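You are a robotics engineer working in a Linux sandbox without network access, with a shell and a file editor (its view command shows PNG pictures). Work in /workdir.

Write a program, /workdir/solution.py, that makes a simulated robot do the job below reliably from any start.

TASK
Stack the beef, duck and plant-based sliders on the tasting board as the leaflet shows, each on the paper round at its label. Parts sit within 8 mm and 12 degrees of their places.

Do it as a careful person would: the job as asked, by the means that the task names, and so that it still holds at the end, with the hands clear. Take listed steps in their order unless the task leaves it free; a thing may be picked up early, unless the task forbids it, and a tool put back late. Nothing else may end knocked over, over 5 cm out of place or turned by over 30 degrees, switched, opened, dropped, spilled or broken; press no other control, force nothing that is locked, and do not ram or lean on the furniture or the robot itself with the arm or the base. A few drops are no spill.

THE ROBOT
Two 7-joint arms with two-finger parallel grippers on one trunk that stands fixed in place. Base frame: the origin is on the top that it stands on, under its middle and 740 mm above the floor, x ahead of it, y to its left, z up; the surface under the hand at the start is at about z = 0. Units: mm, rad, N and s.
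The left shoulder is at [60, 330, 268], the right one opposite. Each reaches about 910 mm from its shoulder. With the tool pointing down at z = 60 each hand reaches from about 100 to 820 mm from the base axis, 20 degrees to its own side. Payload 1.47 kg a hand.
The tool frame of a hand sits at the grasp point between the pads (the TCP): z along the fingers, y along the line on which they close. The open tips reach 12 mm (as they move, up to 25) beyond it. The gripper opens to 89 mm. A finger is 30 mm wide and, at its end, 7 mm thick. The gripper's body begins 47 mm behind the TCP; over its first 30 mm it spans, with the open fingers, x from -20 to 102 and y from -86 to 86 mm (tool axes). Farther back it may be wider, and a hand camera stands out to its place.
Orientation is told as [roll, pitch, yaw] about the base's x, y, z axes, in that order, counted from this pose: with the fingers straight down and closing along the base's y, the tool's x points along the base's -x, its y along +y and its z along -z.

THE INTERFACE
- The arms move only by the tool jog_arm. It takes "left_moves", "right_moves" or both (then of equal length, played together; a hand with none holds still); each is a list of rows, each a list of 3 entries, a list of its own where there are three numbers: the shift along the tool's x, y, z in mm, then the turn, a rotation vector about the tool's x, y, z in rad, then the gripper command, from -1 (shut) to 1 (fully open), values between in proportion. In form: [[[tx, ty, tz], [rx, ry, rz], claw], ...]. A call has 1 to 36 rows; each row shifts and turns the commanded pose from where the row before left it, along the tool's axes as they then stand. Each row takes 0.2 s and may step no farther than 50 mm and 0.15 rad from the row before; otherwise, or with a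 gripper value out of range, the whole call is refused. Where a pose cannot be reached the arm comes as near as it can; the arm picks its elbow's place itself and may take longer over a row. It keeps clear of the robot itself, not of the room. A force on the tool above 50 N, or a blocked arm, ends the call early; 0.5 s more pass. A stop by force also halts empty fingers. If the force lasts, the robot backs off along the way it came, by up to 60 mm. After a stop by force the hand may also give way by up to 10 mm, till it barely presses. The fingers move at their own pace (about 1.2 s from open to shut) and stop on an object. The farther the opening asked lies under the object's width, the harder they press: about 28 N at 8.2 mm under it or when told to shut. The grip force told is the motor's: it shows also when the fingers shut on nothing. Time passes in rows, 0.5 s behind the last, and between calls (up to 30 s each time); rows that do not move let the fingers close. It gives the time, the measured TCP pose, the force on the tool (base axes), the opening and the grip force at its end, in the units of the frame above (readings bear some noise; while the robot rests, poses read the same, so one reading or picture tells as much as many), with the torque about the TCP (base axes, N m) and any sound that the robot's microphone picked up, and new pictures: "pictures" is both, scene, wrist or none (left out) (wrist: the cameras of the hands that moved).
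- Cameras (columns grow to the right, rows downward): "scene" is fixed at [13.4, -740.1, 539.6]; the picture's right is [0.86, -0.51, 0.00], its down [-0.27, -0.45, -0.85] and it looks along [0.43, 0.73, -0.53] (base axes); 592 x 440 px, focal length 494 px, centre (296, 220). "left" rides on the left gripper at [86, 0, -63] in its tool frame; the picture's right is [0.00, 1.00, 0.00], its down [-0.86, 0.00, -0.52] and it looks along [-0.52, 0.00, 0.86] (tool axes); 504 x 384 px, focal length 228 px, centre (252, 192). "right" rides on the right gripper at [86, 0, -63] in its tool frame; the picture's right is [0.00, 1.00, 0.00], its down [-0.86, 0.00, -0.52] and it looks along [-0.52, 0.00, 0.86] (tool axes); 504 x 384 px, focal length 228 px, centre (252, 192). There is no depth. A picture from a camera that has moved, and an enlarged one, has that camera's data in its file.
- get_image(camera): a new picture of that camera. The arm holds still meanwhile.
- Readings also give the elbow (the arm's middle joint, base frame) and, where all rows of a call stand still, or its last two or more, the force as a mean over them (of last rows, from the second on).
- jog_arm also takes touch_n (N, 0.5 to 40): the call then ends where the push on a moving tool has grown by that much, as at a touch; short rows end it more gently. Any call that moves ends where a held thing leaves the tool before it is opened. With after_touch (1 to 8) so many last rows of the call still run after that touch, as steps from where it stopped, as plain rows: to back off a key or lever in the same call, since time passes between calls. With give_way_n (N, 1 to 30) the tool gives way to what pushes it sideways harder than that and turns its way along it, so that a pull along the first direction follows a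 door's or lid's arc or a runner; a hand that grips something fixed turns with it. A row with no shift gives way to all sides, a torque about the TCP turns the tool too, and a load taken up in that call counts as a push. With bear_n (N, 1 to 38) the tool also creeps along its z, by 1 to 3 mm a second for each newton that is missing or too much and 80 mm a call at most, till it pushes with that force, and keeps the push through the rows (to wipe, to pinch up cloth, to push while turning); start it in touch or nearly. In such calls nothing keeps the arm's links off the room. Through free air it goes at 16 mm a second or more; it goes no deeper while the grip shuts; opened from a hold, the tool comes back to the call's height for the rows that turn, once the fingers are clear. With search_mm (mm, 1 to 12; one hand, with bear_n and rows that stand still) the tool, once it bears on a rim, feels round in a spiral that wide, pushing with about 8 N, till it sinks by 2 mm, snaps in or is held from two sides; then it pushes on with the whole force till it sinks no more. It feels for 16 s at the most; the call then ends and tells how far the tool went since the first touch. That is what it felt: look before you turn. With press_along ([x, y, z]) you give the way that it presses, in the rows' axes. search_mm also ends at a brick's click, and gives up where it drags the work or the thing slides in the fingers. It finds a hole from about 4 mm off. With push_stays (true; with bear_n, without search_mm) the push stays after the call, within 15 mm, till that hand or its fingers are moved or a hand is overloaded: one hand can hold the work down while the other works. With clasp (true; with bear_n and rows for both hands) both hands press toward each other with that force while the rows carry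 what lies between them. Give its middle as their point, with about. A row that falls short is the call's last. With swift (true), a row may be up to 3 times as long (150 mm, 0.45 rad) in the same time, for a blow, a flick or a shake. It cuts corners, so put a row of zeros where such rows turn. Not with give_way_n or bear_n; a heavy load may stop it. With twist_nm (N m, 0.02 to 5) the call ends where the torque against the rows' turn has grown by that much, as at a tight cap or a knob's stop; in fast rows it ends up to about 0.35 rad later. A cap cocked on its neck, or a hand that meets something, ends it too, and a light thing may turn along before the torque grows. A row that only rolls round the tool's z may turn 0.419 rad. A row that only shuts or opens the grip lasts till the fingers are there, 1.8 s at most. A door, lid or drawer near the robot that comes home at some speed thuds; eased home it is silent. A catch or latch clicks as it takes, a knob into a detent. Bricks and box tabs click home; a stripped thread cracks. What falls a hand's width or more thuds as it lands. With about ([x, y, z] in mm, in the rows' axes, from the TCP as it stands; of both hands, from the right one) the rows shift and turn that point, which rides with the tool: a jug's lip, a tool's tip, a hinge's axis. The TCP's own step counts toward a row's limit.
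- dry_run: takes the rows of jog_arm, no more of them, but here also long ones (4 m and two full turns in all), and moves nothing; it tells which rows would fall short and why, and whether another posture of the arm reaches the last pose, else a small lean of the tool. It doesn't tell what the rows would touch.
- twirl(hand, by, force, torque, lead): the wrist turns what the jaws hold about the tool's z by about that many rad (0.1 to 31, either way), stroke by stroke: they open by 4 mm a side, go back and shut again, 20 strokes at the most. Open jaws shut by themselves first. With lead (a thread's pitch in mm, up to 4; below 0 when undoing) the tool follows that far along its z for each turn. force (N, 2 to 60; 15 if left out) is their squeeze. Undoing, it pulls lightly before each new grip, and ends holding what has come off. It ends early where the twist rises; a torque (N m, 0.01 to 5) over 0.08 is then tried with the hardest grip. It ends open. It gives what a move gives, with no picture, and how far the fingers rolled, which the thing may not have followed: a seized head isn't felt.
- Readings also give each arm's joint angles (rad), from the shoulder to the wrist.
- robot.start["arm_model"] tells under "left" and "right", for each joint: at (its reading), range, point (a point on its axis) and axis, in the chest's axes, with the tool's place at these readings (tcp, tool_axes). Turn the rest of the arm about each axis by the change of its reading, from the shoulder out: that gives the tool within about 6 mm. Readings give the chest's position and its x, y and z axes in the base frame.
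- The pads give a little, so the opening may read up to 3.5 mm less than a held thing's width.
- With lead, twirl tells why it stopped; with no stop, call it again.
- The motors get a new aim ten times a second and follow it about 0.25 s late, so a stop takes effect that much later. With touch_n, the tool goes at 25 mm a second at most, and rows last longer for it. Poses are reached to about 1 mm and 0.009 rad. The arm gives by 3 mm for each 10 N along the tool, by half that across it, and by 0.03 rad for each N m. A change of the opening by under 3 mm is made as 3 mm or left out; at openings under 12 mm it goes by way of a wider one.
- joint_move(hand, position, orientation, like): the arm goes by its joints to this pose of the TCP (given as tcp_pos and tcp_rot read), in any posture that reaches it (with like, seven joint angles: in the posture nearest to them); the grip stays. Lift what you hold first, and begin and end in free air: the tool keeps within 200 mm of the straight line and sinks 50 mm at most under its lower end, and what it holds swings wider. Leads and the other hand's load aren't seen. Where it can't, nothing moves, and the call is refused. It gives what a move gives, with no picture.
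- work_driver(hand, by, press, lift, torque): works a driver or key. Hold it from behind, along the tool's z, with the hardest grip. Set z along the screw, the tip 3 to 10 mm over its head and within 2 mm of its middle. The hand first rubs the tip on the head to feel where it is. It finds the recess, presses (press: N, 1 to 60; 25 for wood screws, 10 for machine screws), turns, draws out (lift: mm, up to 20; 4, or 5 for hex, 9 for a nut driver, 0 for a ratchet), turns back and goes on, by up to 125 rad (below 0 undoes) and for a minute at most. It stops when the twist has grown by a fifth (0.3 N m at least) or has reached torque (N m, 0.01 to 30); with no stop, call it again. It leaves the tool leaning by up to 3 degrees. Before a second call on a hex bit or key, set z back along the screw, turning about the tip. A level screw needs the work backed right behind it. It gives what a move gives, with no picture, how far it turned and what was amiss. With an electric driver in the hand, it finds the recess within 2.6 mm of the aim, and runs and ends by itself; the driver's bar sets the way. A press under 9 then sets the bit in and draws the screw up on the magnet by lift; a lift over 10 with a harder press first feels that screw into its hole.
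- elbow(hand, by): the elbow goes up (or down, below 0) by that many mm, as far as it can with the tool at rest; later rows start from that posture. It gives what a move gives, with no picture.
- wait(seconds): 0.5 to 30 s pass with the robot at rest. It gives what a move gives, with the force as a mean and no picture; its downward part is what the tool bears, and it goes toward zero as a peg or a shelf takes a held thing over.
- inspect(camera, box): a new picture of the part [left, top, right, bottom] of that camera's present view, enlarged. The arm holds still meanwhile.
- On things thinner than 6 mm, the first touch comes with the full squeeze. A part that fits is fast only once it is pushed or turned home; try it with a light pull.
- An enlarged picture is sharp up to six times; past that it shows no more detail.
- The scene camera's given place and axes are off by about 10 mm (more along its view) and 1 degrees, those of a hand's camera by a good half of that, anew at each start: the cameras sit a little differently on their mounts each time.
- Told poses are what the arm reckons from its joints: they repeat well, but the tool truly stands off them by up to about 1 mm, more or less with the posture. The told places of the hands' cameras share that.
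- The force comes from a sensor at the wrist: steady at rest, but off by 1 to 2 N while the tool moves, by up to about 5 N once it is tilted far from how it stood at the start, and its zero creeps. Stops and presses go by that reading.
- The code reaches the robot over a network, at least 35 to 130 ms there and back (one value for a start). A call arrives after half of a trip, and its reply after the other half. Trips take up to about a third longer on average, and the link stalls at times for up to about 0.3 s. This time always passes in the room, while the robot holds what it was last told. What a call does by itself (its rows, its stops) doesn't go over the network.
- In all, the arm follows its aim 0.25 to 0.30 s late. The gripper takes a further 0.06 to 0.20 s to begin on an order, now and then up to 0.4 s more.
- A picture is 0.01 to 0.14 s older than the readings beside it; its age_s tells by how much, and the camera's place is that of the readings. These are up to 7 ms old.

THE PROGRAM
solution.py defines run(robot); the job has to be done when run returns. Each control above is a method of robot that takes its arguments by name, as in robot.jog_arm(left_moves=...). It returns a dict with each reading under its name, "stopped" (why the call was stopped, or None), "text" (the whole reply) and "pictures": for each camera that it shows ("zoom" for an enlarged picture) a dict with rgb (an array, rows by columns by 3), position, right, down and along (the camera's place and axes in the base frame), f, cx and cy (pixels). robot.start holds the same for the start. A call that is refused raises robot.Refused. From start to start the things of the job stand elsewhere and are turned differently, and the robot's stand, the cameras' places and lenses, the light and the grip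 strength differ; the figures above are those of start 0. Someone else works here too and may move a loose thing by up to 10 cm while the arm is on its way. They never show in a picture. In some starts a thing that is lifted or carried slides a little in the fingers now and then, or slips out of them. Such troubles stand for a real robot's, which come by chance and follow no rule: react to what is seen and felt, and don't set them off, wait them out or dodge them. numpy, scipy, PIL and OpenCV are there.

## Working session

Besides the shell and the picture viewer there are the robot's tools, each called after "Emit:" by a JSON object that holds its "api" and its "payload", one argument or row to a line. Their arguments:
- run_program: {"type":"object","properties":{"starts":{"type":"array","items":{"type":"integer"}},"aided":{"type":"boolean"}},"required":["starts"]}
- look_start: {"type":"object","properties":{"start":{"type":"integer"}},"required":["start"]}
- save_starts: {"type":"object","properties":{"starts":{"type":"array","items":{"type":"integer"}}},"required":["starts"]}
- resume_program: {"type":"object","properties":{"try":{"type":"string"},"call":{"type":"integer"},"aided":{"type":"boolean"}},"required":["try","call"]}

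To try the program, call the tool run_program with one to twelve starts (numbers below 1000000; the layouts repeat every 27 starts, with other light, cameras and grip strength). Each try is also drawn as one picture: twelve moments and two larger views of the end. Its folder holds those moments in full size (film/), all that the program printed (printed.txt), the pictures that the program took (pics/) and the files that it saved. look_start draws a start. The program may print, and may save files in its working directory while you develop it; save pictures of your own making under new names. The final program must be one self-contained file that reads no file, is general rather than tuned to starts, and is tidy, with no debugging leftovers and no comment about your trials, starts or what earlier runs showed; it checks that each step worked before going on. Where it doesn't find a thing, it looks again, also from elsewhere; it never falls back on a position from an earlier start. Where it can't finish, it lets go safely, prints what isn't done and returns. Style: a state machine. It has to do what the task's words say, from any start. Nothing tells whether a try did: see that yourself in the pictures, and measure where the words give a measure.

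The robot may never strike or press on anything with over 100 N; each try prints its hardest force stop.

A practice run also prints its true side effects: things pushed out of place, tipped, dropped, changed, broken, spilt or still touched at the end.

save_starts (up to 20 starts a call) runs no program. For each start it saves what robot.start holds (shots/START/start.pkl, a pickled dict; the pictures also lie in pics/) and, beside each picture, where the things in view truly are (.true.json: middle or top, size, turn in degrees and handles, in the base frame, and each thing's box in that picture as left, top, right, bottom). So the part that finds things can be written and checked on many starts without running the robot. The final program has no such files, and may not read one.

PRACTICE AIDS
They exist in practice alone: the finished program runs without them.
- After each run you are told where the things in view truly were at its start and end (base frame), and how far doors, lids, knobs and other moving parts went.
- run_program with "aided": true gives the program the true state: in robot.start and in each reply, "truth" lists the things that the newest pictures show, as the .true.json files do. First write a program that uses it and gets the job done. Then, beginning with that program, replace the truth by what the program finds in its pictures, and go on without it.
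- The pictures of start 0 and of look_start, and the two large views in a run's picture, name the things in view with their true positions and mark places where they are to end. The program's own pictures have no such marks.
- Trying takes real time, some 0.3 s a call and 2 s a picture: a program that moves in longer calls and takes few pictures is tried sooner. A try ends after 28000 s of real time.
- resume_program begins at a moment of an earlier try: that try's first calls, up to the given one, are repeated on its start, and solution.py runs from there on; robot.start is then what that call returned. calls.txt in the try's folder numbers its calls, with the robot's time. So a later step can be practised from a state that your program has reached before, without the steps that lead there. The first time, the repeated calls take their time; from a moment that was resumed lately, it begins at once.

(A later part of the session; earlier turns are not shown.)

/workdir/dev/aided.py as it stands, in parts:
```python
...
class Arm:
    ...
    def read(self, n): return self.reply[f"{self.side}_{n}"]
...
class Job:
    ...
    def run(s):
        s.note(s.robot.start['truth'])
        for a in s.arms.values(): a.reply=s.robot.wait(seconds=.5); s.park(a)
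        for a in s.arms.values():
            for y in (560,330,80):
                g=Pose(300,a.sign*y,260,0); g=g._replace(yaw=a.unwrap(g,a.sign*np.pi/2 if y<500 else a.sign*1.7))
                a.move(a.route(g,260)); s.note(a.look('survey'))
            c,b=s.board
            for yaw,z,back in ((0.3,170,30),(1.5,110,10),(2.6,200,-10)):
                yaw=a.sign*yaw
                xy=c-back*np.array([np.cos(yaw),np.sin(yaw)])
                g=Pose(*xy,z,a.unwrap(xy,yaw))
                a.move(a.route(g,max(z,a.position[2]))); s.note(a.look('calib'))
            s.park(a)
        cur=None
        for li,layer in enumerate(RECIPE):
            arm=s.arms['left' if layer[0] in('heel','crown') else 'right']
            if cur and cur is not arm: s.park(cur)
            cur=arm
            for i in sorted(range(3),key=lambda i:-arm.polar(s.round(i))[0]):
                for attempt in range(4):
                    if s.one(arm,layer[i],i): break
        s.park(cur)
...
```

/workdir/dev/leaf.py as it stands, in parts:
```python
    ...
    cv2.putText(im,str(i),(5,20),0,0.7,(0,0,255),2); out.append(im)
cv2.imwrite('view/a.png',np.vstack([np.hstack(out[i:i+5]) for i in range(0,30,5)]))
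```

Emit:
{"api": "run_program", "payload": {
  "starts": [0],
  "aided": true
}}

```text
start 0: the program ran to its end; ended at 440 s after 332 calls; force stops 0; side effects: none; picture: runs/012_start0/film.png
truly, at the start (base frame, mm): tasting board middle [334.0, 68.0, 8.0], turned -11.0 degrees; slider bun heel middle [274.0, 427.0, 12.0], turned -77.0 degrees; cheddar beef patty middle [245.0, -197.0, 10.0], turned -87.0 degrees; cheddar beef patty middle [338.0, -363.0, 10.0], turned -87.0 degrees; pickle slice middle [253.0, -367.0, 9.0], turned -87.0 degrees; sesame slider crown middle [357.0, 446.0, 18.0], turned -77.0 degrees; slider bun heel middle [292.0, 344.0, 12.0], turned -77.0 degrees; white cheese duck patty middle [419.0, -275.0, 11.0], turned -87.0 degrees; tomato slice middle [330.0, -194.0, 9.0], turned -87.0 degrees; red onion slice middle [334.0, -278.0, 9.0], turned -87.0 degrees; sesame slider crown middle [375.0, 363.0, 18.0], turned -77.0 degrees; slider bun heel middle [310.0, 261.0, 12.0], turned -77.0 degrees; tomato slice middle [423.0, -359.0, 9.0], turned -87.0 degrees; plain plant-based patty middle [249.0, -282.0, 11.0], turned -87.0 degrees; pickle slice middle [415.0, -190.0, 9.0], turned -87.0 degrees; sesame slider crown middle [393.0, 280.0, 18.0], turned -77.0 degrees
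truly, at the end (base frame, mm): tasting board middle [334.0, 68.0, 8.0], turned -11.0 degrees; slider bun heel middle [244.0, 100.0, 24.0], turned -107.0 degrees; cheddar beef patty middle [243.0, 100.0, 37.0], turned -102.0 degrees; cheddar beef patty middle [243.0, 101.0, 48.0], turned -102.0 degrees; pickle slice middle [244.0, 100.0, 58.0], turned -73.0 degrees; sesame slider crown middle [243.0, 100.0, 77.0], turned -118.0 degrees; slider bun heel middle [336.0, 82.0, 24.0], turned -87.0 degrees; white cheese duck patty middle [336.0, 82.0, 38.0], turned -101.0 degrees; tomato slice middle [429.0, 64.0, 37.0], turned 3.0 degrees; red onion slice middle [336.0, 82.0, 59.0], turned -93.0 degrees; sesame slider crown middle [336.0, 81.0, 78.0], turned -56.0 degrees; slider bun heel middle [430.0, 64.0, 24.0], turned 179.0 degrees; tomato slice middle [337.0, 82.0, 50.0], turned 39.0 degrees; plain plant-based patty middle [430.0, 64.0, 49.0], turned 60.0 degrees; pickle slice middle [430.0, 64.0, 60.0], turned -72.0 degrees; sesame slider crown middle [430.0, 64.0, 79.0], turned 173.0 degrees
heel 2 c0.8 lean 0 rho 2.3 0.9 sq 12 floor 3.7 [(6.0, 4.8, 2.1)] t 65.7 hand [ 1. -0. 16.] [-0.  0. 15.] 2 ff 1.3 err [ 0. -1.] [16.0, 32.0] tilt 0 dyaw 11
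heel 1 c0.0 lean 0 rho 3.0 3.6 sq -18 floor 5.2 [(6.0, 4.8, 1.2), (8.0, 6.3, 2.9)] t 95.7 hand [ 2. -0. 17.] [ 2. -1. 17.] 0 ff 2.6 err [-1.  0.] [16.0, 32.0] tilt 0 dyaw 14
heel 0 c0.1 lean 0 rho 2.9 3.7 sq -3 floor 3.8 [(6.0, 4.4, 2.7)] t 117.3 hand [-1. -1. 17.] [-1. -1. 16.] 0 ff 2.5 err [1. 0.] [16.0, 32.0] tilt 0 dyaw -6
tomato 2 c0.6 lean 0 rho 4.0 5.2 sq -18 floor 4.2 [(5.0, 4.4, 1.8)] t 144.5 hand [ 0.  0. 20.] [-0. -0. 21.] 0 ff 1.1 err [-1.  0.] [32.0, 42.0] tilt 0 dyaw 14
duck 1 c2.4 lean 0 rho 5.5 4.4 sq -38 floor 4.0 [(2.5, 1.6, 2.0)] t 165.6 hand [ 0. -0. 18.] [-1. -0. 17.] 0 ff 1.4 err [-1.  0.] [32.0, 45.0] tilt 0 dyaw 0
cheddar 0 c0.2 lean 0 rho 2.6 1.8 sq 2 floor 3.9 [(1.1, 0.0, 1.3), (1.6, 0.4, 3.7)] t 193.8 hand [-0. -0. 18.] [ 1.  0. 17.] 1 ff 3.1 err [-0.  0.] [32.0, 43.0] tilt 0 dyaw -1
plant 2 c0.8 lean 0 rho 3.2 5.2 sq 17 floor 4.1 [(3.0, 2.6, 2.1)] t 215.1 hand [ 1. -0. 17.] [ 1. -0. 25.] 2 ff 1.1 touch at 6.1 err [0. 0.] [42.0, 56.0] tilt 0 dyaw -19
tomato 1 c1.6 lean 0 rho 0.8 2.0 sq 37 floor 3.6 [(5.0, 4.0, 1.7)] t 244.3 hand [-1.  0. 21.] [-1.  0. 24.] 0 ff 1.3 touch at 2.1 err [0. 0.] [45.0, 55.0] tilt 0 dyaw -40
cheddar 0 c0.2 lean 0 rho 3.3 1.8 sq 2 floor 4.1 [(1.1, 0.0, 2.7)] t 267.4 hand [ 0. -0. 19.] [ 2.  0. 18.] 0 ff 2.5 err [-0.  1.] [43.0, 54.0] tilt 0 dyaw -1
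pickle 2 c1.0 lean 0 rho 5.4 5.2 sq -33 floor 4.4 [(4.5, 3.6, 1.8)] t 292.1 hand [ 0. -0. 22.] [ 0. -1. 22.] 0 ff 1.6 err [0. 0.] [56.0, 65.0] tilt 0 dyaw 29
onion 1 c0.1 lean 0 rho 3.1 2.2 sq 7 floor 4.0 [(2.2, 1.5, 2.3)] t 317.4 hand [-0. -0. 21.] [ 1.  1. 21.] 0 ff 2.7 err [-1.  0.] [55.0, 64.0] tilt 0 dyaw 8
pickle 0 c0.1 lean 0 rho 3.2 2.1 sq -13 floor 4.1 [(4.5, 4.0, 1.9)] t 340.1 hand [ 0.  0. 21.] [-0.  1. 21.] 0 ff 2.0 err [1. 0.] [54.0, 63.0] tilt 0 dyaw 28
crown 2 c0.9 lean 0 rho 2.3 0.9 sq 22 floor 3.9 [(4.5, 2.0, 4.8)] t 374.5 hand [ 0.  0. 10.] [-0.  0. 11.] 0 ff 4.6 err [0. 0.] [65.0, 93.0] tilt 0 dyaw 4
crown 1 c0.1 lean 0 rho 2.3 3.5 sq 37 floor 4.4 [(4.5, 3.6, 2.4)] t 399.5 hand [-0. -0. 10.] [ 0. -1. 11.] 0 ff 2.1 err [-1. -1.] [64.0, 92.0] tilt 0 dyaw -45
crown 0 c0.1 lean 0 rho 3.2 3.8 sq 12 floor 4.1 [(4.5, 3.2, 4.1)] t 423.0 hand [ 0. -1. 11.] [ 2. -0. 10.] 0 ff 4.1 touch at -0.7 err [-0.  0.] [63.0, 91.0] tilt 0 dyaw -17
```

```bash
cd /workdir; cat > dev/data.py <<'E'
import pickle,glob,cv2,numpy as np,os
def load(run):
    d=glob.glob(f'/workdir/runs/{run:03d}_*')[0] if isinstance(run,int) else run
    L=pickle.load(open(d+'/log.pkl','rb'))
    fs=[f for f in sorted(glob.glob(d+'/pics/*.png'),key=lambda f:int(os.path.basename(f).split('_')[0])) if not os.path.basename(f).startswith('000')]
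    assert len(fs)==len(L),(len(fs),len(L))
    for l,f in zip(L,fs): l['file']=f
    return L
def rgb(l): return cv2.imread(l['file'])[:,:,::-1].copy()
def sheet(ims,out,cols=4,scale=1.0):
    ims=[cv2.resize(i,None,fx=scale,fy=scale,interpolation=cv2.INTER_AREA) for i in ims]
    while len(ims)%cols: ims.append(ims[0]*0)
    cv2.imwrite(out,np.vstack([np.hstack(ims[i:i+cols]) for i in range(0,len(ims),cols)])[:,:,::-1])
E
ls runs/012_start0; python3 - <<'E'
import sys; sys.path.insert(0,'dev')
from data import *
L=load(12)
sel=L[:12:2]+[l for l in L if l.get('kind')=='plant']+[l for l in L if l.get('kind')=='crown'][-6:]+[l for l in L if l.get('kind')=='duck'][:2]
ims=[]
for l in sel:
    im=rgb(l); cv2.putText(im,l['tag'],(5,20),0,0.7,(255,255,0),2); ims.append(im)
sheet(ims,'view/a.png',4,0.85)
E
```

```text
calls.txt
film
film.png
log.pkl
pics
printed.txt
solution.py
```

View /workdir/view/a.png

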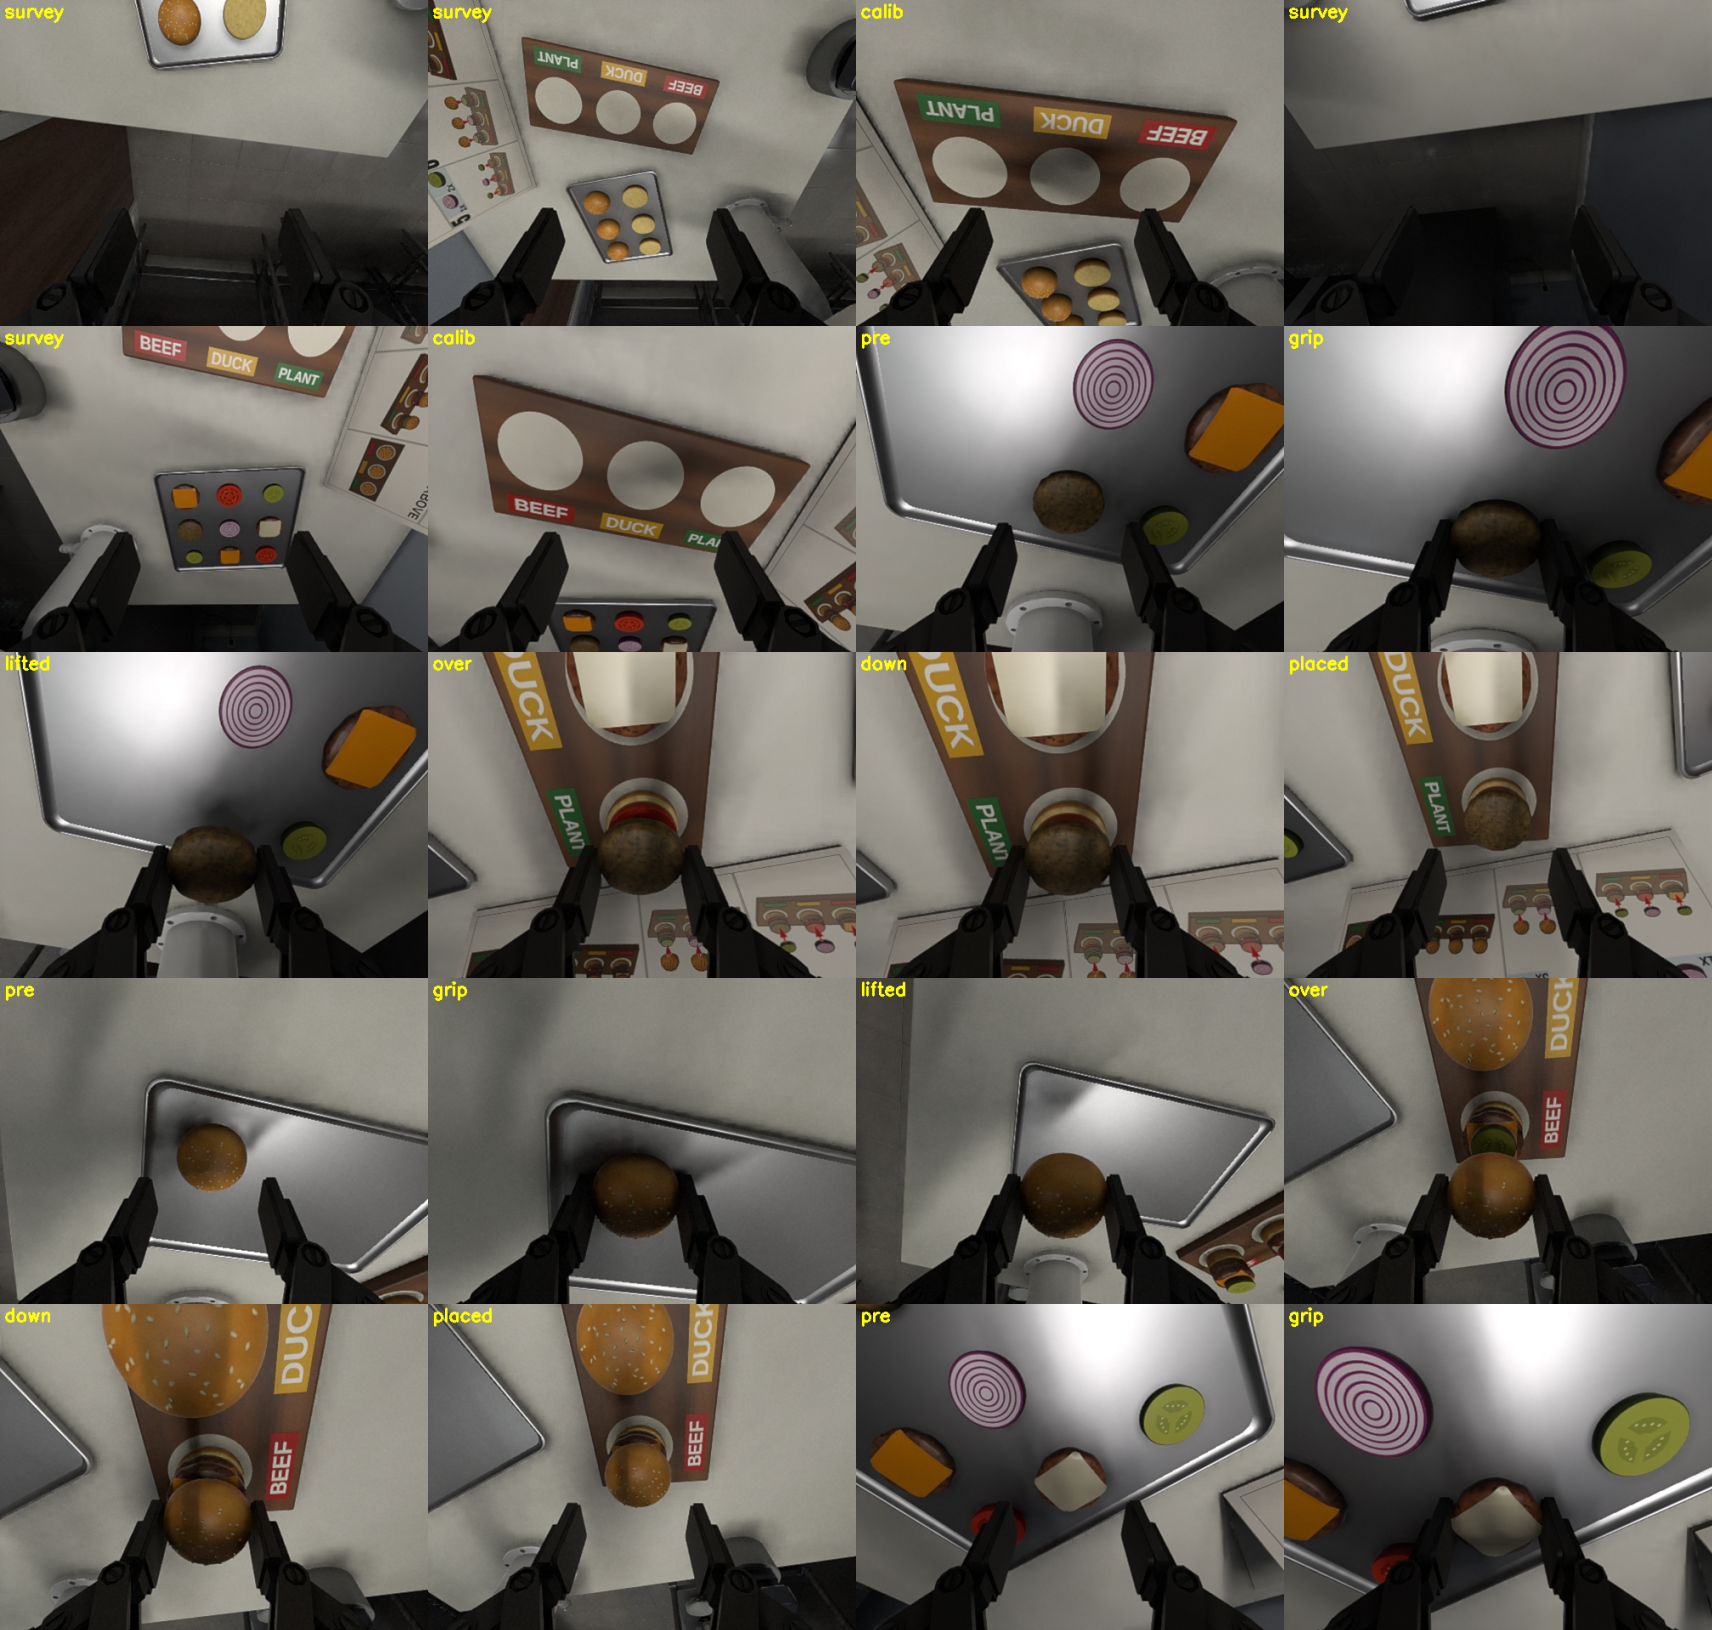

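```bash
cd /workdir; python3 - <<'E'
s=open('dev/aided.py').read()
s=s.replace("LOG=[]\n","LOG=[]\nimport builtins\nOUT=open('out.txt','w')\ndef print(*a,**k): builtins.print(*a,**k,file=OUT,flush=True)\n")
s=s.replace("for y in (560,330,80):","for y in (330,100,-100):")
open('dev/aided.py','w').write(s)
E
cp dev/aided.py solution.py
```

```text
(no output)
```

Emit:
{"api": "run_program", "payload": {
  "starts": [16,21,4,5,14,25,35,39,2,9],
  "aided": true
}}

```text
start 16: the program ran to its end; ended at 460 s after 350 calls; force stops 0; side effects: none; picture: runs/013_start16/film.png
truly, at the start (base frame, mm): tasting board middle [338.0, 47.0, 8.0], turned -93.0 degrees; slider bun heel middle [176.0, 452.0, 12.0], turned -88.0 degrees; cheddar beef patty middle [248.0, -188.0, 10.0], turned -108.0 degrees; cheddar beef patty middle [277.0, -376.0, 10.0], turned -108.0 degrees; pickle slice middle [196.0, -350.0, 9.0], turned -108.0 degrees; sesame slider crown middle [261.0, 455.0, 18.0], turned -88.0 degrees; slider bun heel middle [178.0, 367.0, 12.0], turned -88.0 degrees; white cheese duck patty middle [384.0, -321.0, 11.0], turned -108.0 degrees; tomato slice middle [329.0, -214.0, 9.0], turned -108.0 degrees; red onion slice middle [303.0, -295.0, 9.0], turned -108.0 degrees; sesame slider crown middle [263.0, 370.0, 18.0], turned -88.0 degrees; slider bun heel middle [181.0, 282.0, 12.0], turned -88.0 degrees; tomato slice middle [358.0, -402.0, 9.0], turned -108.0 degrees; plain plant-based patty middle [222.0, -269.0, 11.0], turned -108.0 degrees; pickle slice middle [410.0, -240.0, 9.0], turned -108.0 degrees; sesame slider crown middle [266.0, 285.0, 18.0], turned -88.0 degrees
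truly, at the end (base frame, mm): tasting board middle [338.0, 47.0, 8.0], turned -93.0 degrees; slider bun heel middle [356.0, 141.0, 24.0], turned 171.0 degrees; cheddar beef patty middle [357.0, 141.0, 37.0], turned -93.0 degrees; cheddar beef patty middle [358.0, 140.0, 48.0], turned -3.0 degrees; pickle slice middle [196.0, -350.0, 9.0], turned -108.0 degrees; sesame slider crown middle [357.0, 141.0, 77.0], turned -153.0 degrees; slider bun heel middle [352.0, 46.0, 24.0], turned -175.0 degrees; white cheese duck patty middle [352.0, 46.0, 38.0], turned -92.0 degrees; red onion slice middle [352.0, 47.0, 59.0], turned -62.0 degrees; sesame slider crown middle [352.0, 47.0, 78.0], turned -169.0 degrees; tomato slice middle [353.0, 46.0, 50.0], turned -64.0 degrees; pickle slice middle [357.0, 142.0, 58.0], turned -168.0 degrees; sesame slider crown middle [347.0, -48.0, 70.0], turned -146.0 degrees; shallow bun pan middle [221.0, 369.0, 6.0], turned -88.0 degrees; shallow filling pan middle [303.0, -295.0, 6.0], turned -108.0 degrees

start 21: the program ran to its end; ended at 418 s after 324 calls; force stops 0; side effects: none; picture: runs/013_start21/film.png
truly, at the start (base frame, mm): tasting board middle [379.0, 216.0, 8.0], turned -90.0 degrees; slider bun heel middle [259.0, 646.0, 12.0], turned -106.0 degrees; cheddar beef patty middle [191.0, -19.0, 10.0], turned -99.0 degrees; cheddar beef patty middle [250.0, -200.0, 10.0], turned -99.0 degrees; pickle slice middle [166.0, -187.0, 9.0], turned -99.0 degrees; sesame slider crown middle [341.0, 622.0, 18.0], turned -106.0 degrees; slider bun heel middle [235.0, 565.0, 12.0], turned -106.0 degrees; white cheese duck patty middle [347.0, -128.0, 11.0], turned -99.0 degrees; tomato slice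 middle [276.0, -32.0, 9.0], turned -99.0 degrees; red onion slice middle [263.0, -116.0, 9.0], turned -99.0 degrees; sesame slider crown middle [317.0, 541.0, 18.0], turned -106.0 degrees; slider bun heel middle [211.0, 483.0, 12.0], turned -106.0 degrees; tomato slice middle [334.0, -212.0, 9.0], turned -99.0 degrees; plain plant-based patty middle [179.0, -103.0, 11.0], turned -99.0 degrees; pickle slice middle [360.0, -44.0, 9.0], turned -99.0 degrees; sesame slider crown middle [293.0, 459.0, 18.0], turned -106.0 degrees
truly, at the end (base frame, mm): tasting board middle [379.0, 216.0, 8.0], turned -90.0 degrees; slider bun heel middle [393.0, 311.0, 24.0], turned -108.0 degrees; cheddar beef patty middle [393.0, 311.0, 37.0], turned -89.0 degrees; cheddar beef patty middle [393.0, 311.0, 48.0], turned -90.0 degrees; sesame slider crown middle [393.0, 311.0, 77.0], turned -101.0 degrees; slider bun heel middle [392.0, 215.0, 24.0], turned -178.0 degrees; white cheese duck patty middle [393.0, 216.0, 38.0], turned -91.0 degrees; red onion slice middle [393.0, 216.0, 59.0], turned -93.0 degrees; sesame slider crown middle [393.0, 215.0, 78.0], turned -171.0 degrees; slider bun heel middle [393.0, 121.0, 24.0], turned 159.0 degrees; tomato slice middle [394.0, 215.0, 50.0], turned -80.0 degrees; plain plant-based patty middle [393.0, 122.0, 49.0], turned -104.0 degrees; pickle slice middle [392.0, 311.0, 58.0], turned -89.0 degrees; sesame slider crown middle [393.0, 121.0, 79.0], turned -169.0 degrees; shallow bun pan middle [277.0, 553.0, 6.0], turned -106.0 degrees

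start 4: the program ran to its end; ended at 458 s after 342 calls; force stops 0; side effects: none; picture: runs/013_start4/film.png
truly, at the start (base frame, mm): tasting board middle [265.0, -167.0, 8.0], turned -161.0 degrees; slider bun heel middle [256.0, 241.0, 12.0], turned -76.0 degrees; cheddar beef patty middle [163.0, -455.0, 10.0], turned -93.0 degrees; cheddar beef patty middle [240.0, -630.0, 10.0], turned -93.0 degrees; pickle slice middle [155.0, -625.0, 9.0], turned -93.0 degrees; sesame slider crown middle [339.0, 262.0, 18.0], turned -76.0 degrees; slider bun heel middle [277.0, 159.0, 12.0], turned -76.0 degrees; white cheese duck patty middle [329.0, -549.0, 11.0], turned -93.0 degrees; tomato slice middle [248.0, -460.0, 9.0], turned -93.0 degrees; red onion slice middle [244.0, -545.0, 9.0], turned -93.0 degrees; sesame slider crown middle [359.0, 179.0, 18.0], turned -76.0 degrees; slider bun heel middle [298.0, 76.0, 12.0], turned -76.0 degrees; tomato slice middle [325.0, -634.0, 9.0], turned -93.0 degrees; plain plant-based patty middle [159.0, -540.0, 11.0], turned -93.0 degrees; pickle slice middle [333.0, -464.0, 9.0], turned -93.0 degrees; sesame slider crown middle [380.0, 97.0, 18.0], turned -76.0 degrees
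truly, at the end (base frame, mm): tasting board middle [265.0, -167.0, 8.0], turned -161.0 degrees; slider bun heel middle [270.0, -180.0, 24.0], turned -61.0 degrees; cheddar beef patty middle [360.0, -149.0, 37.0], turned 20.0 degrees; cheddar beef patty middle [240.0, -630.0, 10.0], turned -93.0 degrees; pickle slice middle [180.0, -211.0, 60.0], turned -24.0 degrees; sesame slider crown middle [269.0, -180.0, 78.0], turned -72.0 degrees; slider bun heel middle [184.0, -203.0, 24.0], turned -58.0 degrees; white cheese duck patty middle [270.0, -180.0, 38.0], turned -71.0 degrees; tomato slice middle [179.0, -211.0, 37.0], turned -42.0 degrees; red onion slice middle [270.0, -181.0, 59.0], turned -54.0 degrees; sesame slider crown middle [179.0, -211.0, 79.0], turned -61.0 degrees; slider bun heel middle [360.0, -149.0, 24.0], turned -64.0 degrees; tomato slice middle [270.0, -180.0, 50.0], turned -47.0 degrees; plain plant-based patty middle [179.0, -210.0, 49.0], turned -29.0 degrees; pickle slice middle [359.0, -149.0, 47.0], turned -57.0 degrees; sesame slider crown middle [359.0, -149.0, 66.0], turned -57.0 degrees

start 5: the program ran to its end; ended at 476 s after 368 calls; force stops 0; side effects: none; picture: runs/013_start5/film.png
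truly, at the start (base frame, mm): tasting board middle [308.0, 238.0, 8.0], turned -8.0 degrees; slider bun heel middle [339.0, 606.0, 12.0], turned -111.0 degrees; cheddar beef patty middle [163.0, 30.0, 10.0], turned -77.0 degrees; cheddar beef patty middle [284.0, -117.0, 10.0], turned -77.0 degrees; pickle slice middle [201.0, -136.0, 9.0], turned -77.0 degrees; sesame slider crown middle [418.0, 576.0, 18.0], turned -111.0 degrees; slider bun heel middle [309.0, 527.0, 12.0], turned -111.0 degrees; white cheese duck patty middle [348.0, -15.0, 11.0], turned -77.0 degrees; tomato slice middle [246.0, 49.0, 9.0], turned -77.0 degrees; red onion slice middle [265.0, -34.0, 9.0], turned -77.0 degrees; sesame slider crown middle [388.0, 496.0, 18.0], turned -111.0 degrees; slider bun heel middle [278.0, 447.0, 12.0], turned -111.0 degrees; tomato slice middle [367.0, -97.0, 9.0], turned -77.0 degrees; plain plant-based patty middle [182.0, -53.0, 11.0], turned -77.0 degrees; pickle slice middle [329.0, 68.0, 9.0], turned -77.0 degrees; sesame slider crown middle [357.0, 417.0, 18.0], turned -111.0 degrees
truly, at the end (base frame, mm): tasting board middle [308.0, 238.0, 8.0], turned -8.0 degrees; slider bun heel middle [216.0, 265.0, 24.0], turned -155.0 degrees; cheddar beef patty middle [215.0, 265.0, 37.0], turned -98.0 degrees; cheddar beef patty middle [216.0, 265.0, 48.0], turned -98.0 degrees; pickle slice middle [216.0, 265.0, 58.0], turned -100.0 degrees; sesame slider crown middle [216.0, 265.0, 77.0], turned -153.0 degrees; slider bun heel middle [311.0, 252.0, 24.0], turned -140.0 degrees; white cheese duck patty middle [310.0, 252.0, 38.0], turned -98.0 degrees; tomato slice middle [404.0, 238.0, 37.0], turned -23.0 degrees; red onion slice middle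 [310.0, 251.0, 49.0], turned -102.0 degrees; sesame slider crown middle [310.0, 252.0, 68.0], turned -166.0 degrees; slider bun heel middle [404.0, 239.0, 24.0], turned -157.0 degrees; tomato slice middle [388.0, 98.0, 13.0], turned -75.0 degrees; plain plant-based patty middle [405.0, 237.0, 49.0], turned -25.0 degrees; pickle slice middle [404.0, 239.0, 60.0], turned -21.0 degrees; sesame slider crown middle [404.0, 239.0, 79.0], turned -136.0 degrees

start 14: the program ran to its end; ended at 429 s after 331 calls; force stops 0; side effects: none; picture: runs/013_start14/film.png
truly, at the start (base frame, mm): tasting board middle [315.0, 52.0, 8.0], turned 161.0 degrees; slider bun heel middle [263.0, 423.0, 12.0], turned -70.0 degrees; cheddar beef patty middle [184.0, -171.0, 10.0], turned -89.0 degrees; cheddar beef patty middle [272.0, -340.0, 10.0], turned -89.0 degrees; pickle slice middle [187.0, -341.0, 9.0], turned -89.0 degrees; sesame slider crown middle [343.0, 452.0, 18.0], turned -70.0 degrees; slider bun heel middle [292.0, 343.0, 12.0], turned -70.0 degrees; white cheese duck patty middle [356.0, -253.0, 11.0], turned -89.0 degrees; tomato slice middle [269.0, -170.0, 9.0], turned -89.0 degrees; red onion slice middle [271.0, -255.0, 9.0], turned -89.0 degrees; sesame slider crown middle [372.0, 372.0, 18.0], turned -70.0 degrees; slider bun heel middle [321.0, 263.0, 12.0], turned -70.0 degrees; tomato slice middle [357.0, -338.0, 9.0], turned -89.0 degrees; plain plant-based patty middle [186.0, -256.0, 11.0], turned -89.0 degrees; pickle slice middle [354.0, -168.0, 9.0], turned -89.0 degrees; sesame slider crown middle [400.0, 292.0, 18.0], turned -70.0 degrees
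truly, at the end (base frame, mm): tasting board middle [315.0, 52.0, 8.0], turned 161.0 degrees; slider bun heel middle [219.0, 71.0, 24.0], turned -105.0 degrees; cheddar beef patty middle [401.0, 7.0, 37.0], turned -18.0 degrees; cheddar beef patty middle [400.0, 8.0, 48.0], turned 71.0 degrees; sesame slider crown middle [221.0, 70.0, 79.0], turned -99.0 degrees; slider bun heel middle [310.0, 39.0, 24.0], turned -90.0 degrees; white cheese duck patty middle [310.0, 39.0, 38.0], turned -109.0 degrees; sesame slider crown middle [311.0, 40.0, 78.0], turned -63.0 degrees; slider bun heel middle [400.0, 8.0, 24.0], turned -95.0 degrees; tomato slice middle [309.0, 39.0, 50.0], turned -68.0 degrees; plain plant-based patty middle [221.0, 70.0, 49.0], turned -109.0 degrees; sesame slider crown middle [400.0, 7.0, 77.0], turned -71.0 degrees; shallow bun pan middle [332.0, 358.0, 6.0], turned -70.0 degrees; shallow filling pan middle [271.0, -255.0, 6.0], turned -89.0 degrees

start 25: the program ran to its end; ended at 456 s after 343 calls; force stops 0; side effects: none; picture: runs/013_start25/film.png
truly, at the start (base frame, mm): tasting board middle [379.0, -1.0, 8.0], turned 98.0 degrees; slider bun heel middle [344.0, 438.0, 12.0], turned -89.0 degrees; cheddar beef patty middle [181.0, -250.0, 10.0], turned -85.0 degrees; cheddar beef patty middle [281.0, -412.0, 10.0], turned -85.0 degrees; pickle slice middle [196.0, -420.0, 9.0], turned -85.0 degrees; sesame slider crown middle [429.0, 439.0, 18.0], turned -89.0 degrees; slider bun heel middle [345.0, 353.0, 12.0], turned -89.0 degrees; white cheese duck patty middle [358.0, -320.0, 11.0], turned -85.0 degrees; tomato slice middle [266.0, -243.0, 9.0], turned -85.0 degrees; red onion slice middle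 [274.0, -327.0, 9.0], turned -85.0 degrees; sesame slider crown middle [430.0, 354.0, 18.0], turned -89.0 degrees; slider bun heel middle [346.0, 268.0, 12.0], turned -89.0 degrees; tomato slice middle [366.0, -404.0, 9.0], turned -85.0 degrees; plain plant-based patty middle [189.0, -335.0, 11.0], turned -85.0 degrees; pickle slice middle [351.0, -235.0, 9.0], turned -85.0 degrees; sesame slider crown middle [431.0, 269.0, 18.0], turned -89.0 degrees
truly, at the end (base frame, mm): tasting board middle [379.0, -1.0, 8.0], turned 98.0 degrees; slider bun heel middle [352.0, 91.0, 24.0], turned -141.0 degrees; cheddar beef patty middle [379.0, -97.0, 37.0], turned 8.0 degrees; cheddar beef patty middle [379.0, -97.0, 48.0], turned 8.0 degrees; pickle slice middle [378.0, -97.0, 58.0], turned 10.0 degrees; sesame slider crown middle [351.0, 92.0, 79.0], turned -170.0 degrees; slider bun heel middle [366.0, -3.0, 24.0], turned -136.0 degrees; white cheese duck patty middle [365.0, -3.0, 38.0], turned 8.0 degrees; tomato slice middle [352.0, 90.0, 37.0], turned -45.0 degrees; red onion slice middle [302.0, -95.0, 5.0], turned -151.0 degrees; sesame slider crown middle [367.0, -5.0, 69.0], turned -162.0 degrees; slider bun heel middle [382.0, -98.0, 24.0], turned -125.0 degrees; tomato slice middle [365.0, -3.0, 50.0], turned -39.0 degrees; plain plant-based patty middle [352.0, 91.0, 49.0], turned -8.0 degrees; pickle slice middle [352.0, 91.0, 60.0], turned -45.0 degrees; sesame slider crown middle [378.0, -97.0, 77.0], turned -14.0 degrees

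start 35: the program ran to its end; ended at 435 s after 330 calls; force stops 0; side effects: none; picture: runs/013_start35/film.png
truly, at the start (base frame, mm): tasting board middle [296.0, 203.0, 8.0], turned -93.0 degrees; slider bun heel middle [261.0, 621.0, 12.0], turned -76.0 degrees; cheddar beef patty middle [165.0, -21.0, 10.0], turned -93.0 degrees; cheddar beef patty middle [243.0, -194.0, 10.0], turned -93.0 degrees; pickle slice middle [158.0, -190.0, 9.0], turned -93.0 degrees; sesame slider crown middle [343.0, 641.0, 18.0], turned -76.0 degrees; slider bun heel middle [281.0, 538.0, 12.0], turned -76.0 degrees; white cheese duck patty middle [331.0, -113.0, 11.0], turned -93.0 degrees; tomato slice middle [250.0, -24.0, 9.0], turned -93.0 degrees; red onion slice middle [247.0, -109.0, 9.0], turned -93.0 degrees; sesame slider crown middle [363.0, 559.0, 18.0], turned -76.0 degrees; slider bun heel middle [301.0, 456.0, 12.0], turned -76.0 degrees; tomato slice middle [328.0, -198.0, 9.0], turned -93.0 degrees; plain plant-based patty middle [162.0, -106.0, 11.0], turned -93.0 degrees; pickle slice middle [335.0, -28.0, 9.0], turned -93.0 degrees; sesame slider crown middle [384.0, 476.0, 18.0], turned -76.0 degrees
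truly, at the end (base frame, mm): tasting board middle [296.0, 203.0, 8.0], turned -93.0 degrees; slider bun heel middle [316.0, 297.0, 24.0], turned -71.0 degrees; cheddar beef patty middle [315.0, 298.0, 37.0], turned -92.0 degrees; cheddar beef patty middle [316.0, 297.0, 48.0], turned -93.0 degrees; pickle slice middle [305.0, 108.0, 60.0], turned -74.0 degrees; sesame slider crown middle [315.0, 297.0, 77.0], turned -71.0 degrees; slider bun heel middle [311.0, 202.0, 24.0], turned -141.0 degrees; white cheese duck patty middle [309.0, 203.0, 38.0], turned -92.0 degrees; tomato slice middle [304.0, 108.0, 37.0], turned -77.0 degrees; red onion slice middle [309.0, 202.0, 59.0], turned -72.0 degrees; sesame slider crown middle [310.0, 202.0, 78.0], turned -168.0 degrees; slider bun heel middle [306.0, 107.0, 24.0], turned -142.0 degrees; tomato slice middle [310.0, 203.0, 50.0], turned -59.0 degrees; plain plant-based patty middle [306.0, 107.0, 49.0], turned -84.0 degrees; sesame slider crown middle [305.0, 107.0, 79.0], turned -102.0 degrees; shallow bun pan middle [323.0, 549.0, 6.0], turned -76.0 degrees

start 39: the program ran to its end; ended at 426 s after 349 calls; force stops 0; side effects: none; picture: runs/013_start39/film.png
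truly, at the start (base frame, mm): tasting board middle [310.0, 219.0, 8.0], turned -178.0 degrees; slider bun heel middle [289.0, 613.0, 12.0], turned -98.0 degrees; cheddar beef patty middle [182.0, 42.0, 10.0], turned -100.0 degrees; cheddar beef patty middle [235.0, -140.0, 10.0], turned -100.0 degrees; sesame slider crown middle [373.0, 601.0, 18.0], turned -98.0 degrees; slider bun heel middle [277.0, 529.0, 12.0], turned -98.0 degrees; white cheese duck patty middle [334.0, -72.0, 11.0], turned -100.0 degrees; tomato slice middle [265.0, 27.0, 9.0], turned -100.0 degrees; red onion slice middle [250.0, -57.0, 9.0], turned -100.0 degrees; sesame slider crown middle [361.0, 517.0, 18.0], turned -98.0 degrees; slider bun heel middle [265.0, 444.0, 12.0], turned -98.0 degrees; tomato slice middle [319.0, -155.0, 9.0], turned -100.0 degrees; plain plant-based patty middle [167.0, -41.0, 11.0], turned -100.0 degrees; pickle slice middle [349.0, 12.0, 9.0], turned -100.0 degrees; sesame slider crown middle [349.0, 433.0, 18.0], turned -98.0 degrees; leaflet middle [597.0, 70.0, 133.0], turned -97.0 degrees
truly, at the end (base frame, mm): tasting board middle [310.0, 219.0, 8.0], turned -178.0 degrees; slider bun heel middle [216.0, 201.0, 24.0], turned -153.0 degrees; cheddar beef patty middle [406.0, 209.0, 37.0], turned 2.0 degrees; cheddar beef patty middle [405.0, 208.0, 48.0], turned 2.0 degrees; sesame slider crown middle [215.0, 201.0, 70.0], turned -169.0 degrees; slider bun heel middle [311.0, 205.0, 24.0], turned -129.0 degrees; white cheese duck patty middle [311.0, 205.0, 38.0], turned -91.0 degrees; tomato slice middle [215.0, 201.0, 37.0], turned -128.0 degrees; red onion slice middle [311.0, 205.0, 59.0], turned -125.0 degrees; sesame slider crown middle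 [311.0, 205.0, 78.0], turned -128.0 degrees; slider bun heel middle [406.0, 209.0, 24.0], turned -154.0 degrees; tomato slice middle [311.0, 206.0, 50.0], turned -111.0 degrees; plain plant-based patty middle [215.0, 201.0, 49.0], turned -135.0 degrees; pickle slice middle [406.0, 208.0, 58.0], turned -36.0 degrees; sesame slider crown middle [406.0, 208.0, 77.0], turned -143.0 degrees; shallow bun pan middle [319.0, 523.0, 6.0], turned -98.0 degrees

start 2: the program ran to its end; ended at 438 s after 384 calls; force stops 0; side effects: none; picture: runs/013_start2/film.png
truly, at the start (base frame, mm): tasting board middle [243.0, -64.0, 8.0], turned 6.0 degrees; slider bun heel middle [301.0, 341.0, 12.0], turned -98.0 degrees; cheddar beef patty middle [232.0, -220.0, 10.0], turned -91.0 degrees; cheddar beef patty middle [315.0, -391.0, 10.0], turned -91.0 degrees; pickle slice middle [230.0, -390.0, 9.0], turned -91.0 degrees; sesame slider crown middle [385.0, 329.0, 18.0], turned -98.0 degrees; slider bun heel middle [288.0, 257.0, 12.0], turned -98.0 degrees; white cheese duck patty middle [401.0, -308.0, 11.0], turned -91.0 degrees; tomato slice middle [317.0, -221.0, 9.0], turned -91.0 degrees; red onion slice middle [316.0, -306.0, 9.0], turned -91.0 degrees; sesame slider crown middle [372.0, 245.0, 18.0], turned -98.0 degrees; slider bun heel middle [276.0, 173.0, 12.0], turned -98.0 degrees; tomato slice middle [400.0, -393.0, 9.0], turned -91.0 degrees; plain plant-based patty middle [231.0, -305.0, 11.0], turned -91.0 degrees; pickle slice middle [402.0, -223.0, 9.0], turned -91.0 degrees; sesame slider crown middle [360.0, 161.0, 18.0], turned -98.0 degrees
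truly, at the end (base frame, mm): tasting board middle [243.0, -64.0, 8.0], turned 6.0 degrees; slider bun heel middle [147.0, -60.0, 24.0], turned -108.0 degrees; cheddar beef patty middle [146.0, -60.0, 37.0], turned -84.0 degrees; cheddar beef patty middle [147.0, -59.0, 48.0], turned -83.0 degrees; sesame slider crown middle [146.0, -59.0, 77.0], turned -69.0 degrees; slider bun heel middle [242.0, -50.0, 24.0], turned -98.0 degrees; white cheese duck patty middle [242.0, -49.0, 38.0], turned -172.0 degrees; tomato slice middle [300.0, -248.0, 9.0], turned -89.0 degrees; red onion slice middle [241.0, -50.0, 49.0], turned -79.0 degrees; sesame slider crown middle [241.0, -51.0, 68.0], turned -74.0 degrees; slider bun heel middle [336.0, -40.0, 24.0], turned -84.0 degrees; tomato slice middle [400.0, -393.0, 9.0], turned -91.0 degrees; plain plant-based patty middle [337.0, -40.0, 39.0], turned -87.0 degrees; pickle slice middle [336.0, -40.0, 50.0], turned -120.0 degrees; sesame slider crown middle [336.0, -40.0, 69.0], turned -79.0 degrees; shallow filling pan middle [316.0, -306.0, 6.0], turned -91.0 degrees

start 9: the program ran to its end; ended at 491 s after 367 calls; force stops 0; side effects: none; picture: runs/013_start9/film.png
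truly, at the start (base frame, mm): tasting board middle [277.0, 45.0, 8.0], turned -103.0 degrees; slider bun heel middle [182.0, 480.0, 12.0], turned -80.0 degrees; cheddar beef patty middle [198.0, -209.0, 10.0], turned -93.0 degrees; cheddar beef patty middle [272.0, -383.0, 10.0], turned -93.0 degrees; pickle slice middle [188.0, -378.0, 9.0], turned -93.0 degrees; sesame slider crown middle [266.0, 495.0, 18.0], turned -80.0 degrees; slider bun heel middle [198.0, 396.0, 12.0], turned -80.0 degrees; white cheese duck patty middle [362.0, -304.0, 11.0], turned -93.0 degrees; tomato slice middle [283.0, -214.0, 9.0], turned -93.0 degrees; red onion slice middle [278.0, -299.0, 9.0], turned -93.0 degrees; sesame slider crown middle [281.0, 411.0, 18.0], turned -80.0 degrees; slider bun heel middle [213.0, 312.0, 12.0], turned -80.0 degrees; tomato slice middle [357.0, -389.0, 9.0], turned -93.0 degrees; plain plant-based patty middle [193.0, -293.0, 11.0], turned -93.0 degrees; pickle slice middle [368.0, -219.0, 9.0], turned -93.0 degrees; sesame slider crown middle [296.0, 328.0, 18.0], turned -80.0 degrees
truly, at the end (base frame, mm): tasting board middle [277.0, 45.0, 8.0], turned -103.0 degrees; slider bun heel middle [312.0, 134.0, 24.0], turned -85.0 degrees; cheddar beef patty middle [312.0, 134.0, 37.0], turned -103.0 degrees; cheddar beef patty middle [313.0, 135.0, 48.0], turned -14.0 degrees; sesame slider crown middle [312.0, 134.0, 77.0], turned -154.0 degrees; slider bun heel middle [290.0, 41.0, 24.0], turned -180.0 degrees; white cheese duck patty middle [291.0, 42.0, 38.0], turned -104.0 degrees; sesame slider crown middle [291.0, 42.0, 78.0], turned -146.0 degrees; slider bun heel middle [269.0, -52.0, 24.0], turned -151.0 degrees; tomato slice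 middle [290.0, 42.0, 50.0], turned -53.0 degrees; plain plant-based patty middle [269.0, -49.0, 49.0], turned -48.0 degrees; sesame slider crown middle [270.0, -52.0, 79.0], turned -135.0 degrees; shallow bun pan middle [240.0, 404.0, 6.0], turned -80.0 degrees; shallow filling pan middle [278.0, -299.0, 6.0], turned -93.0 degrees
```

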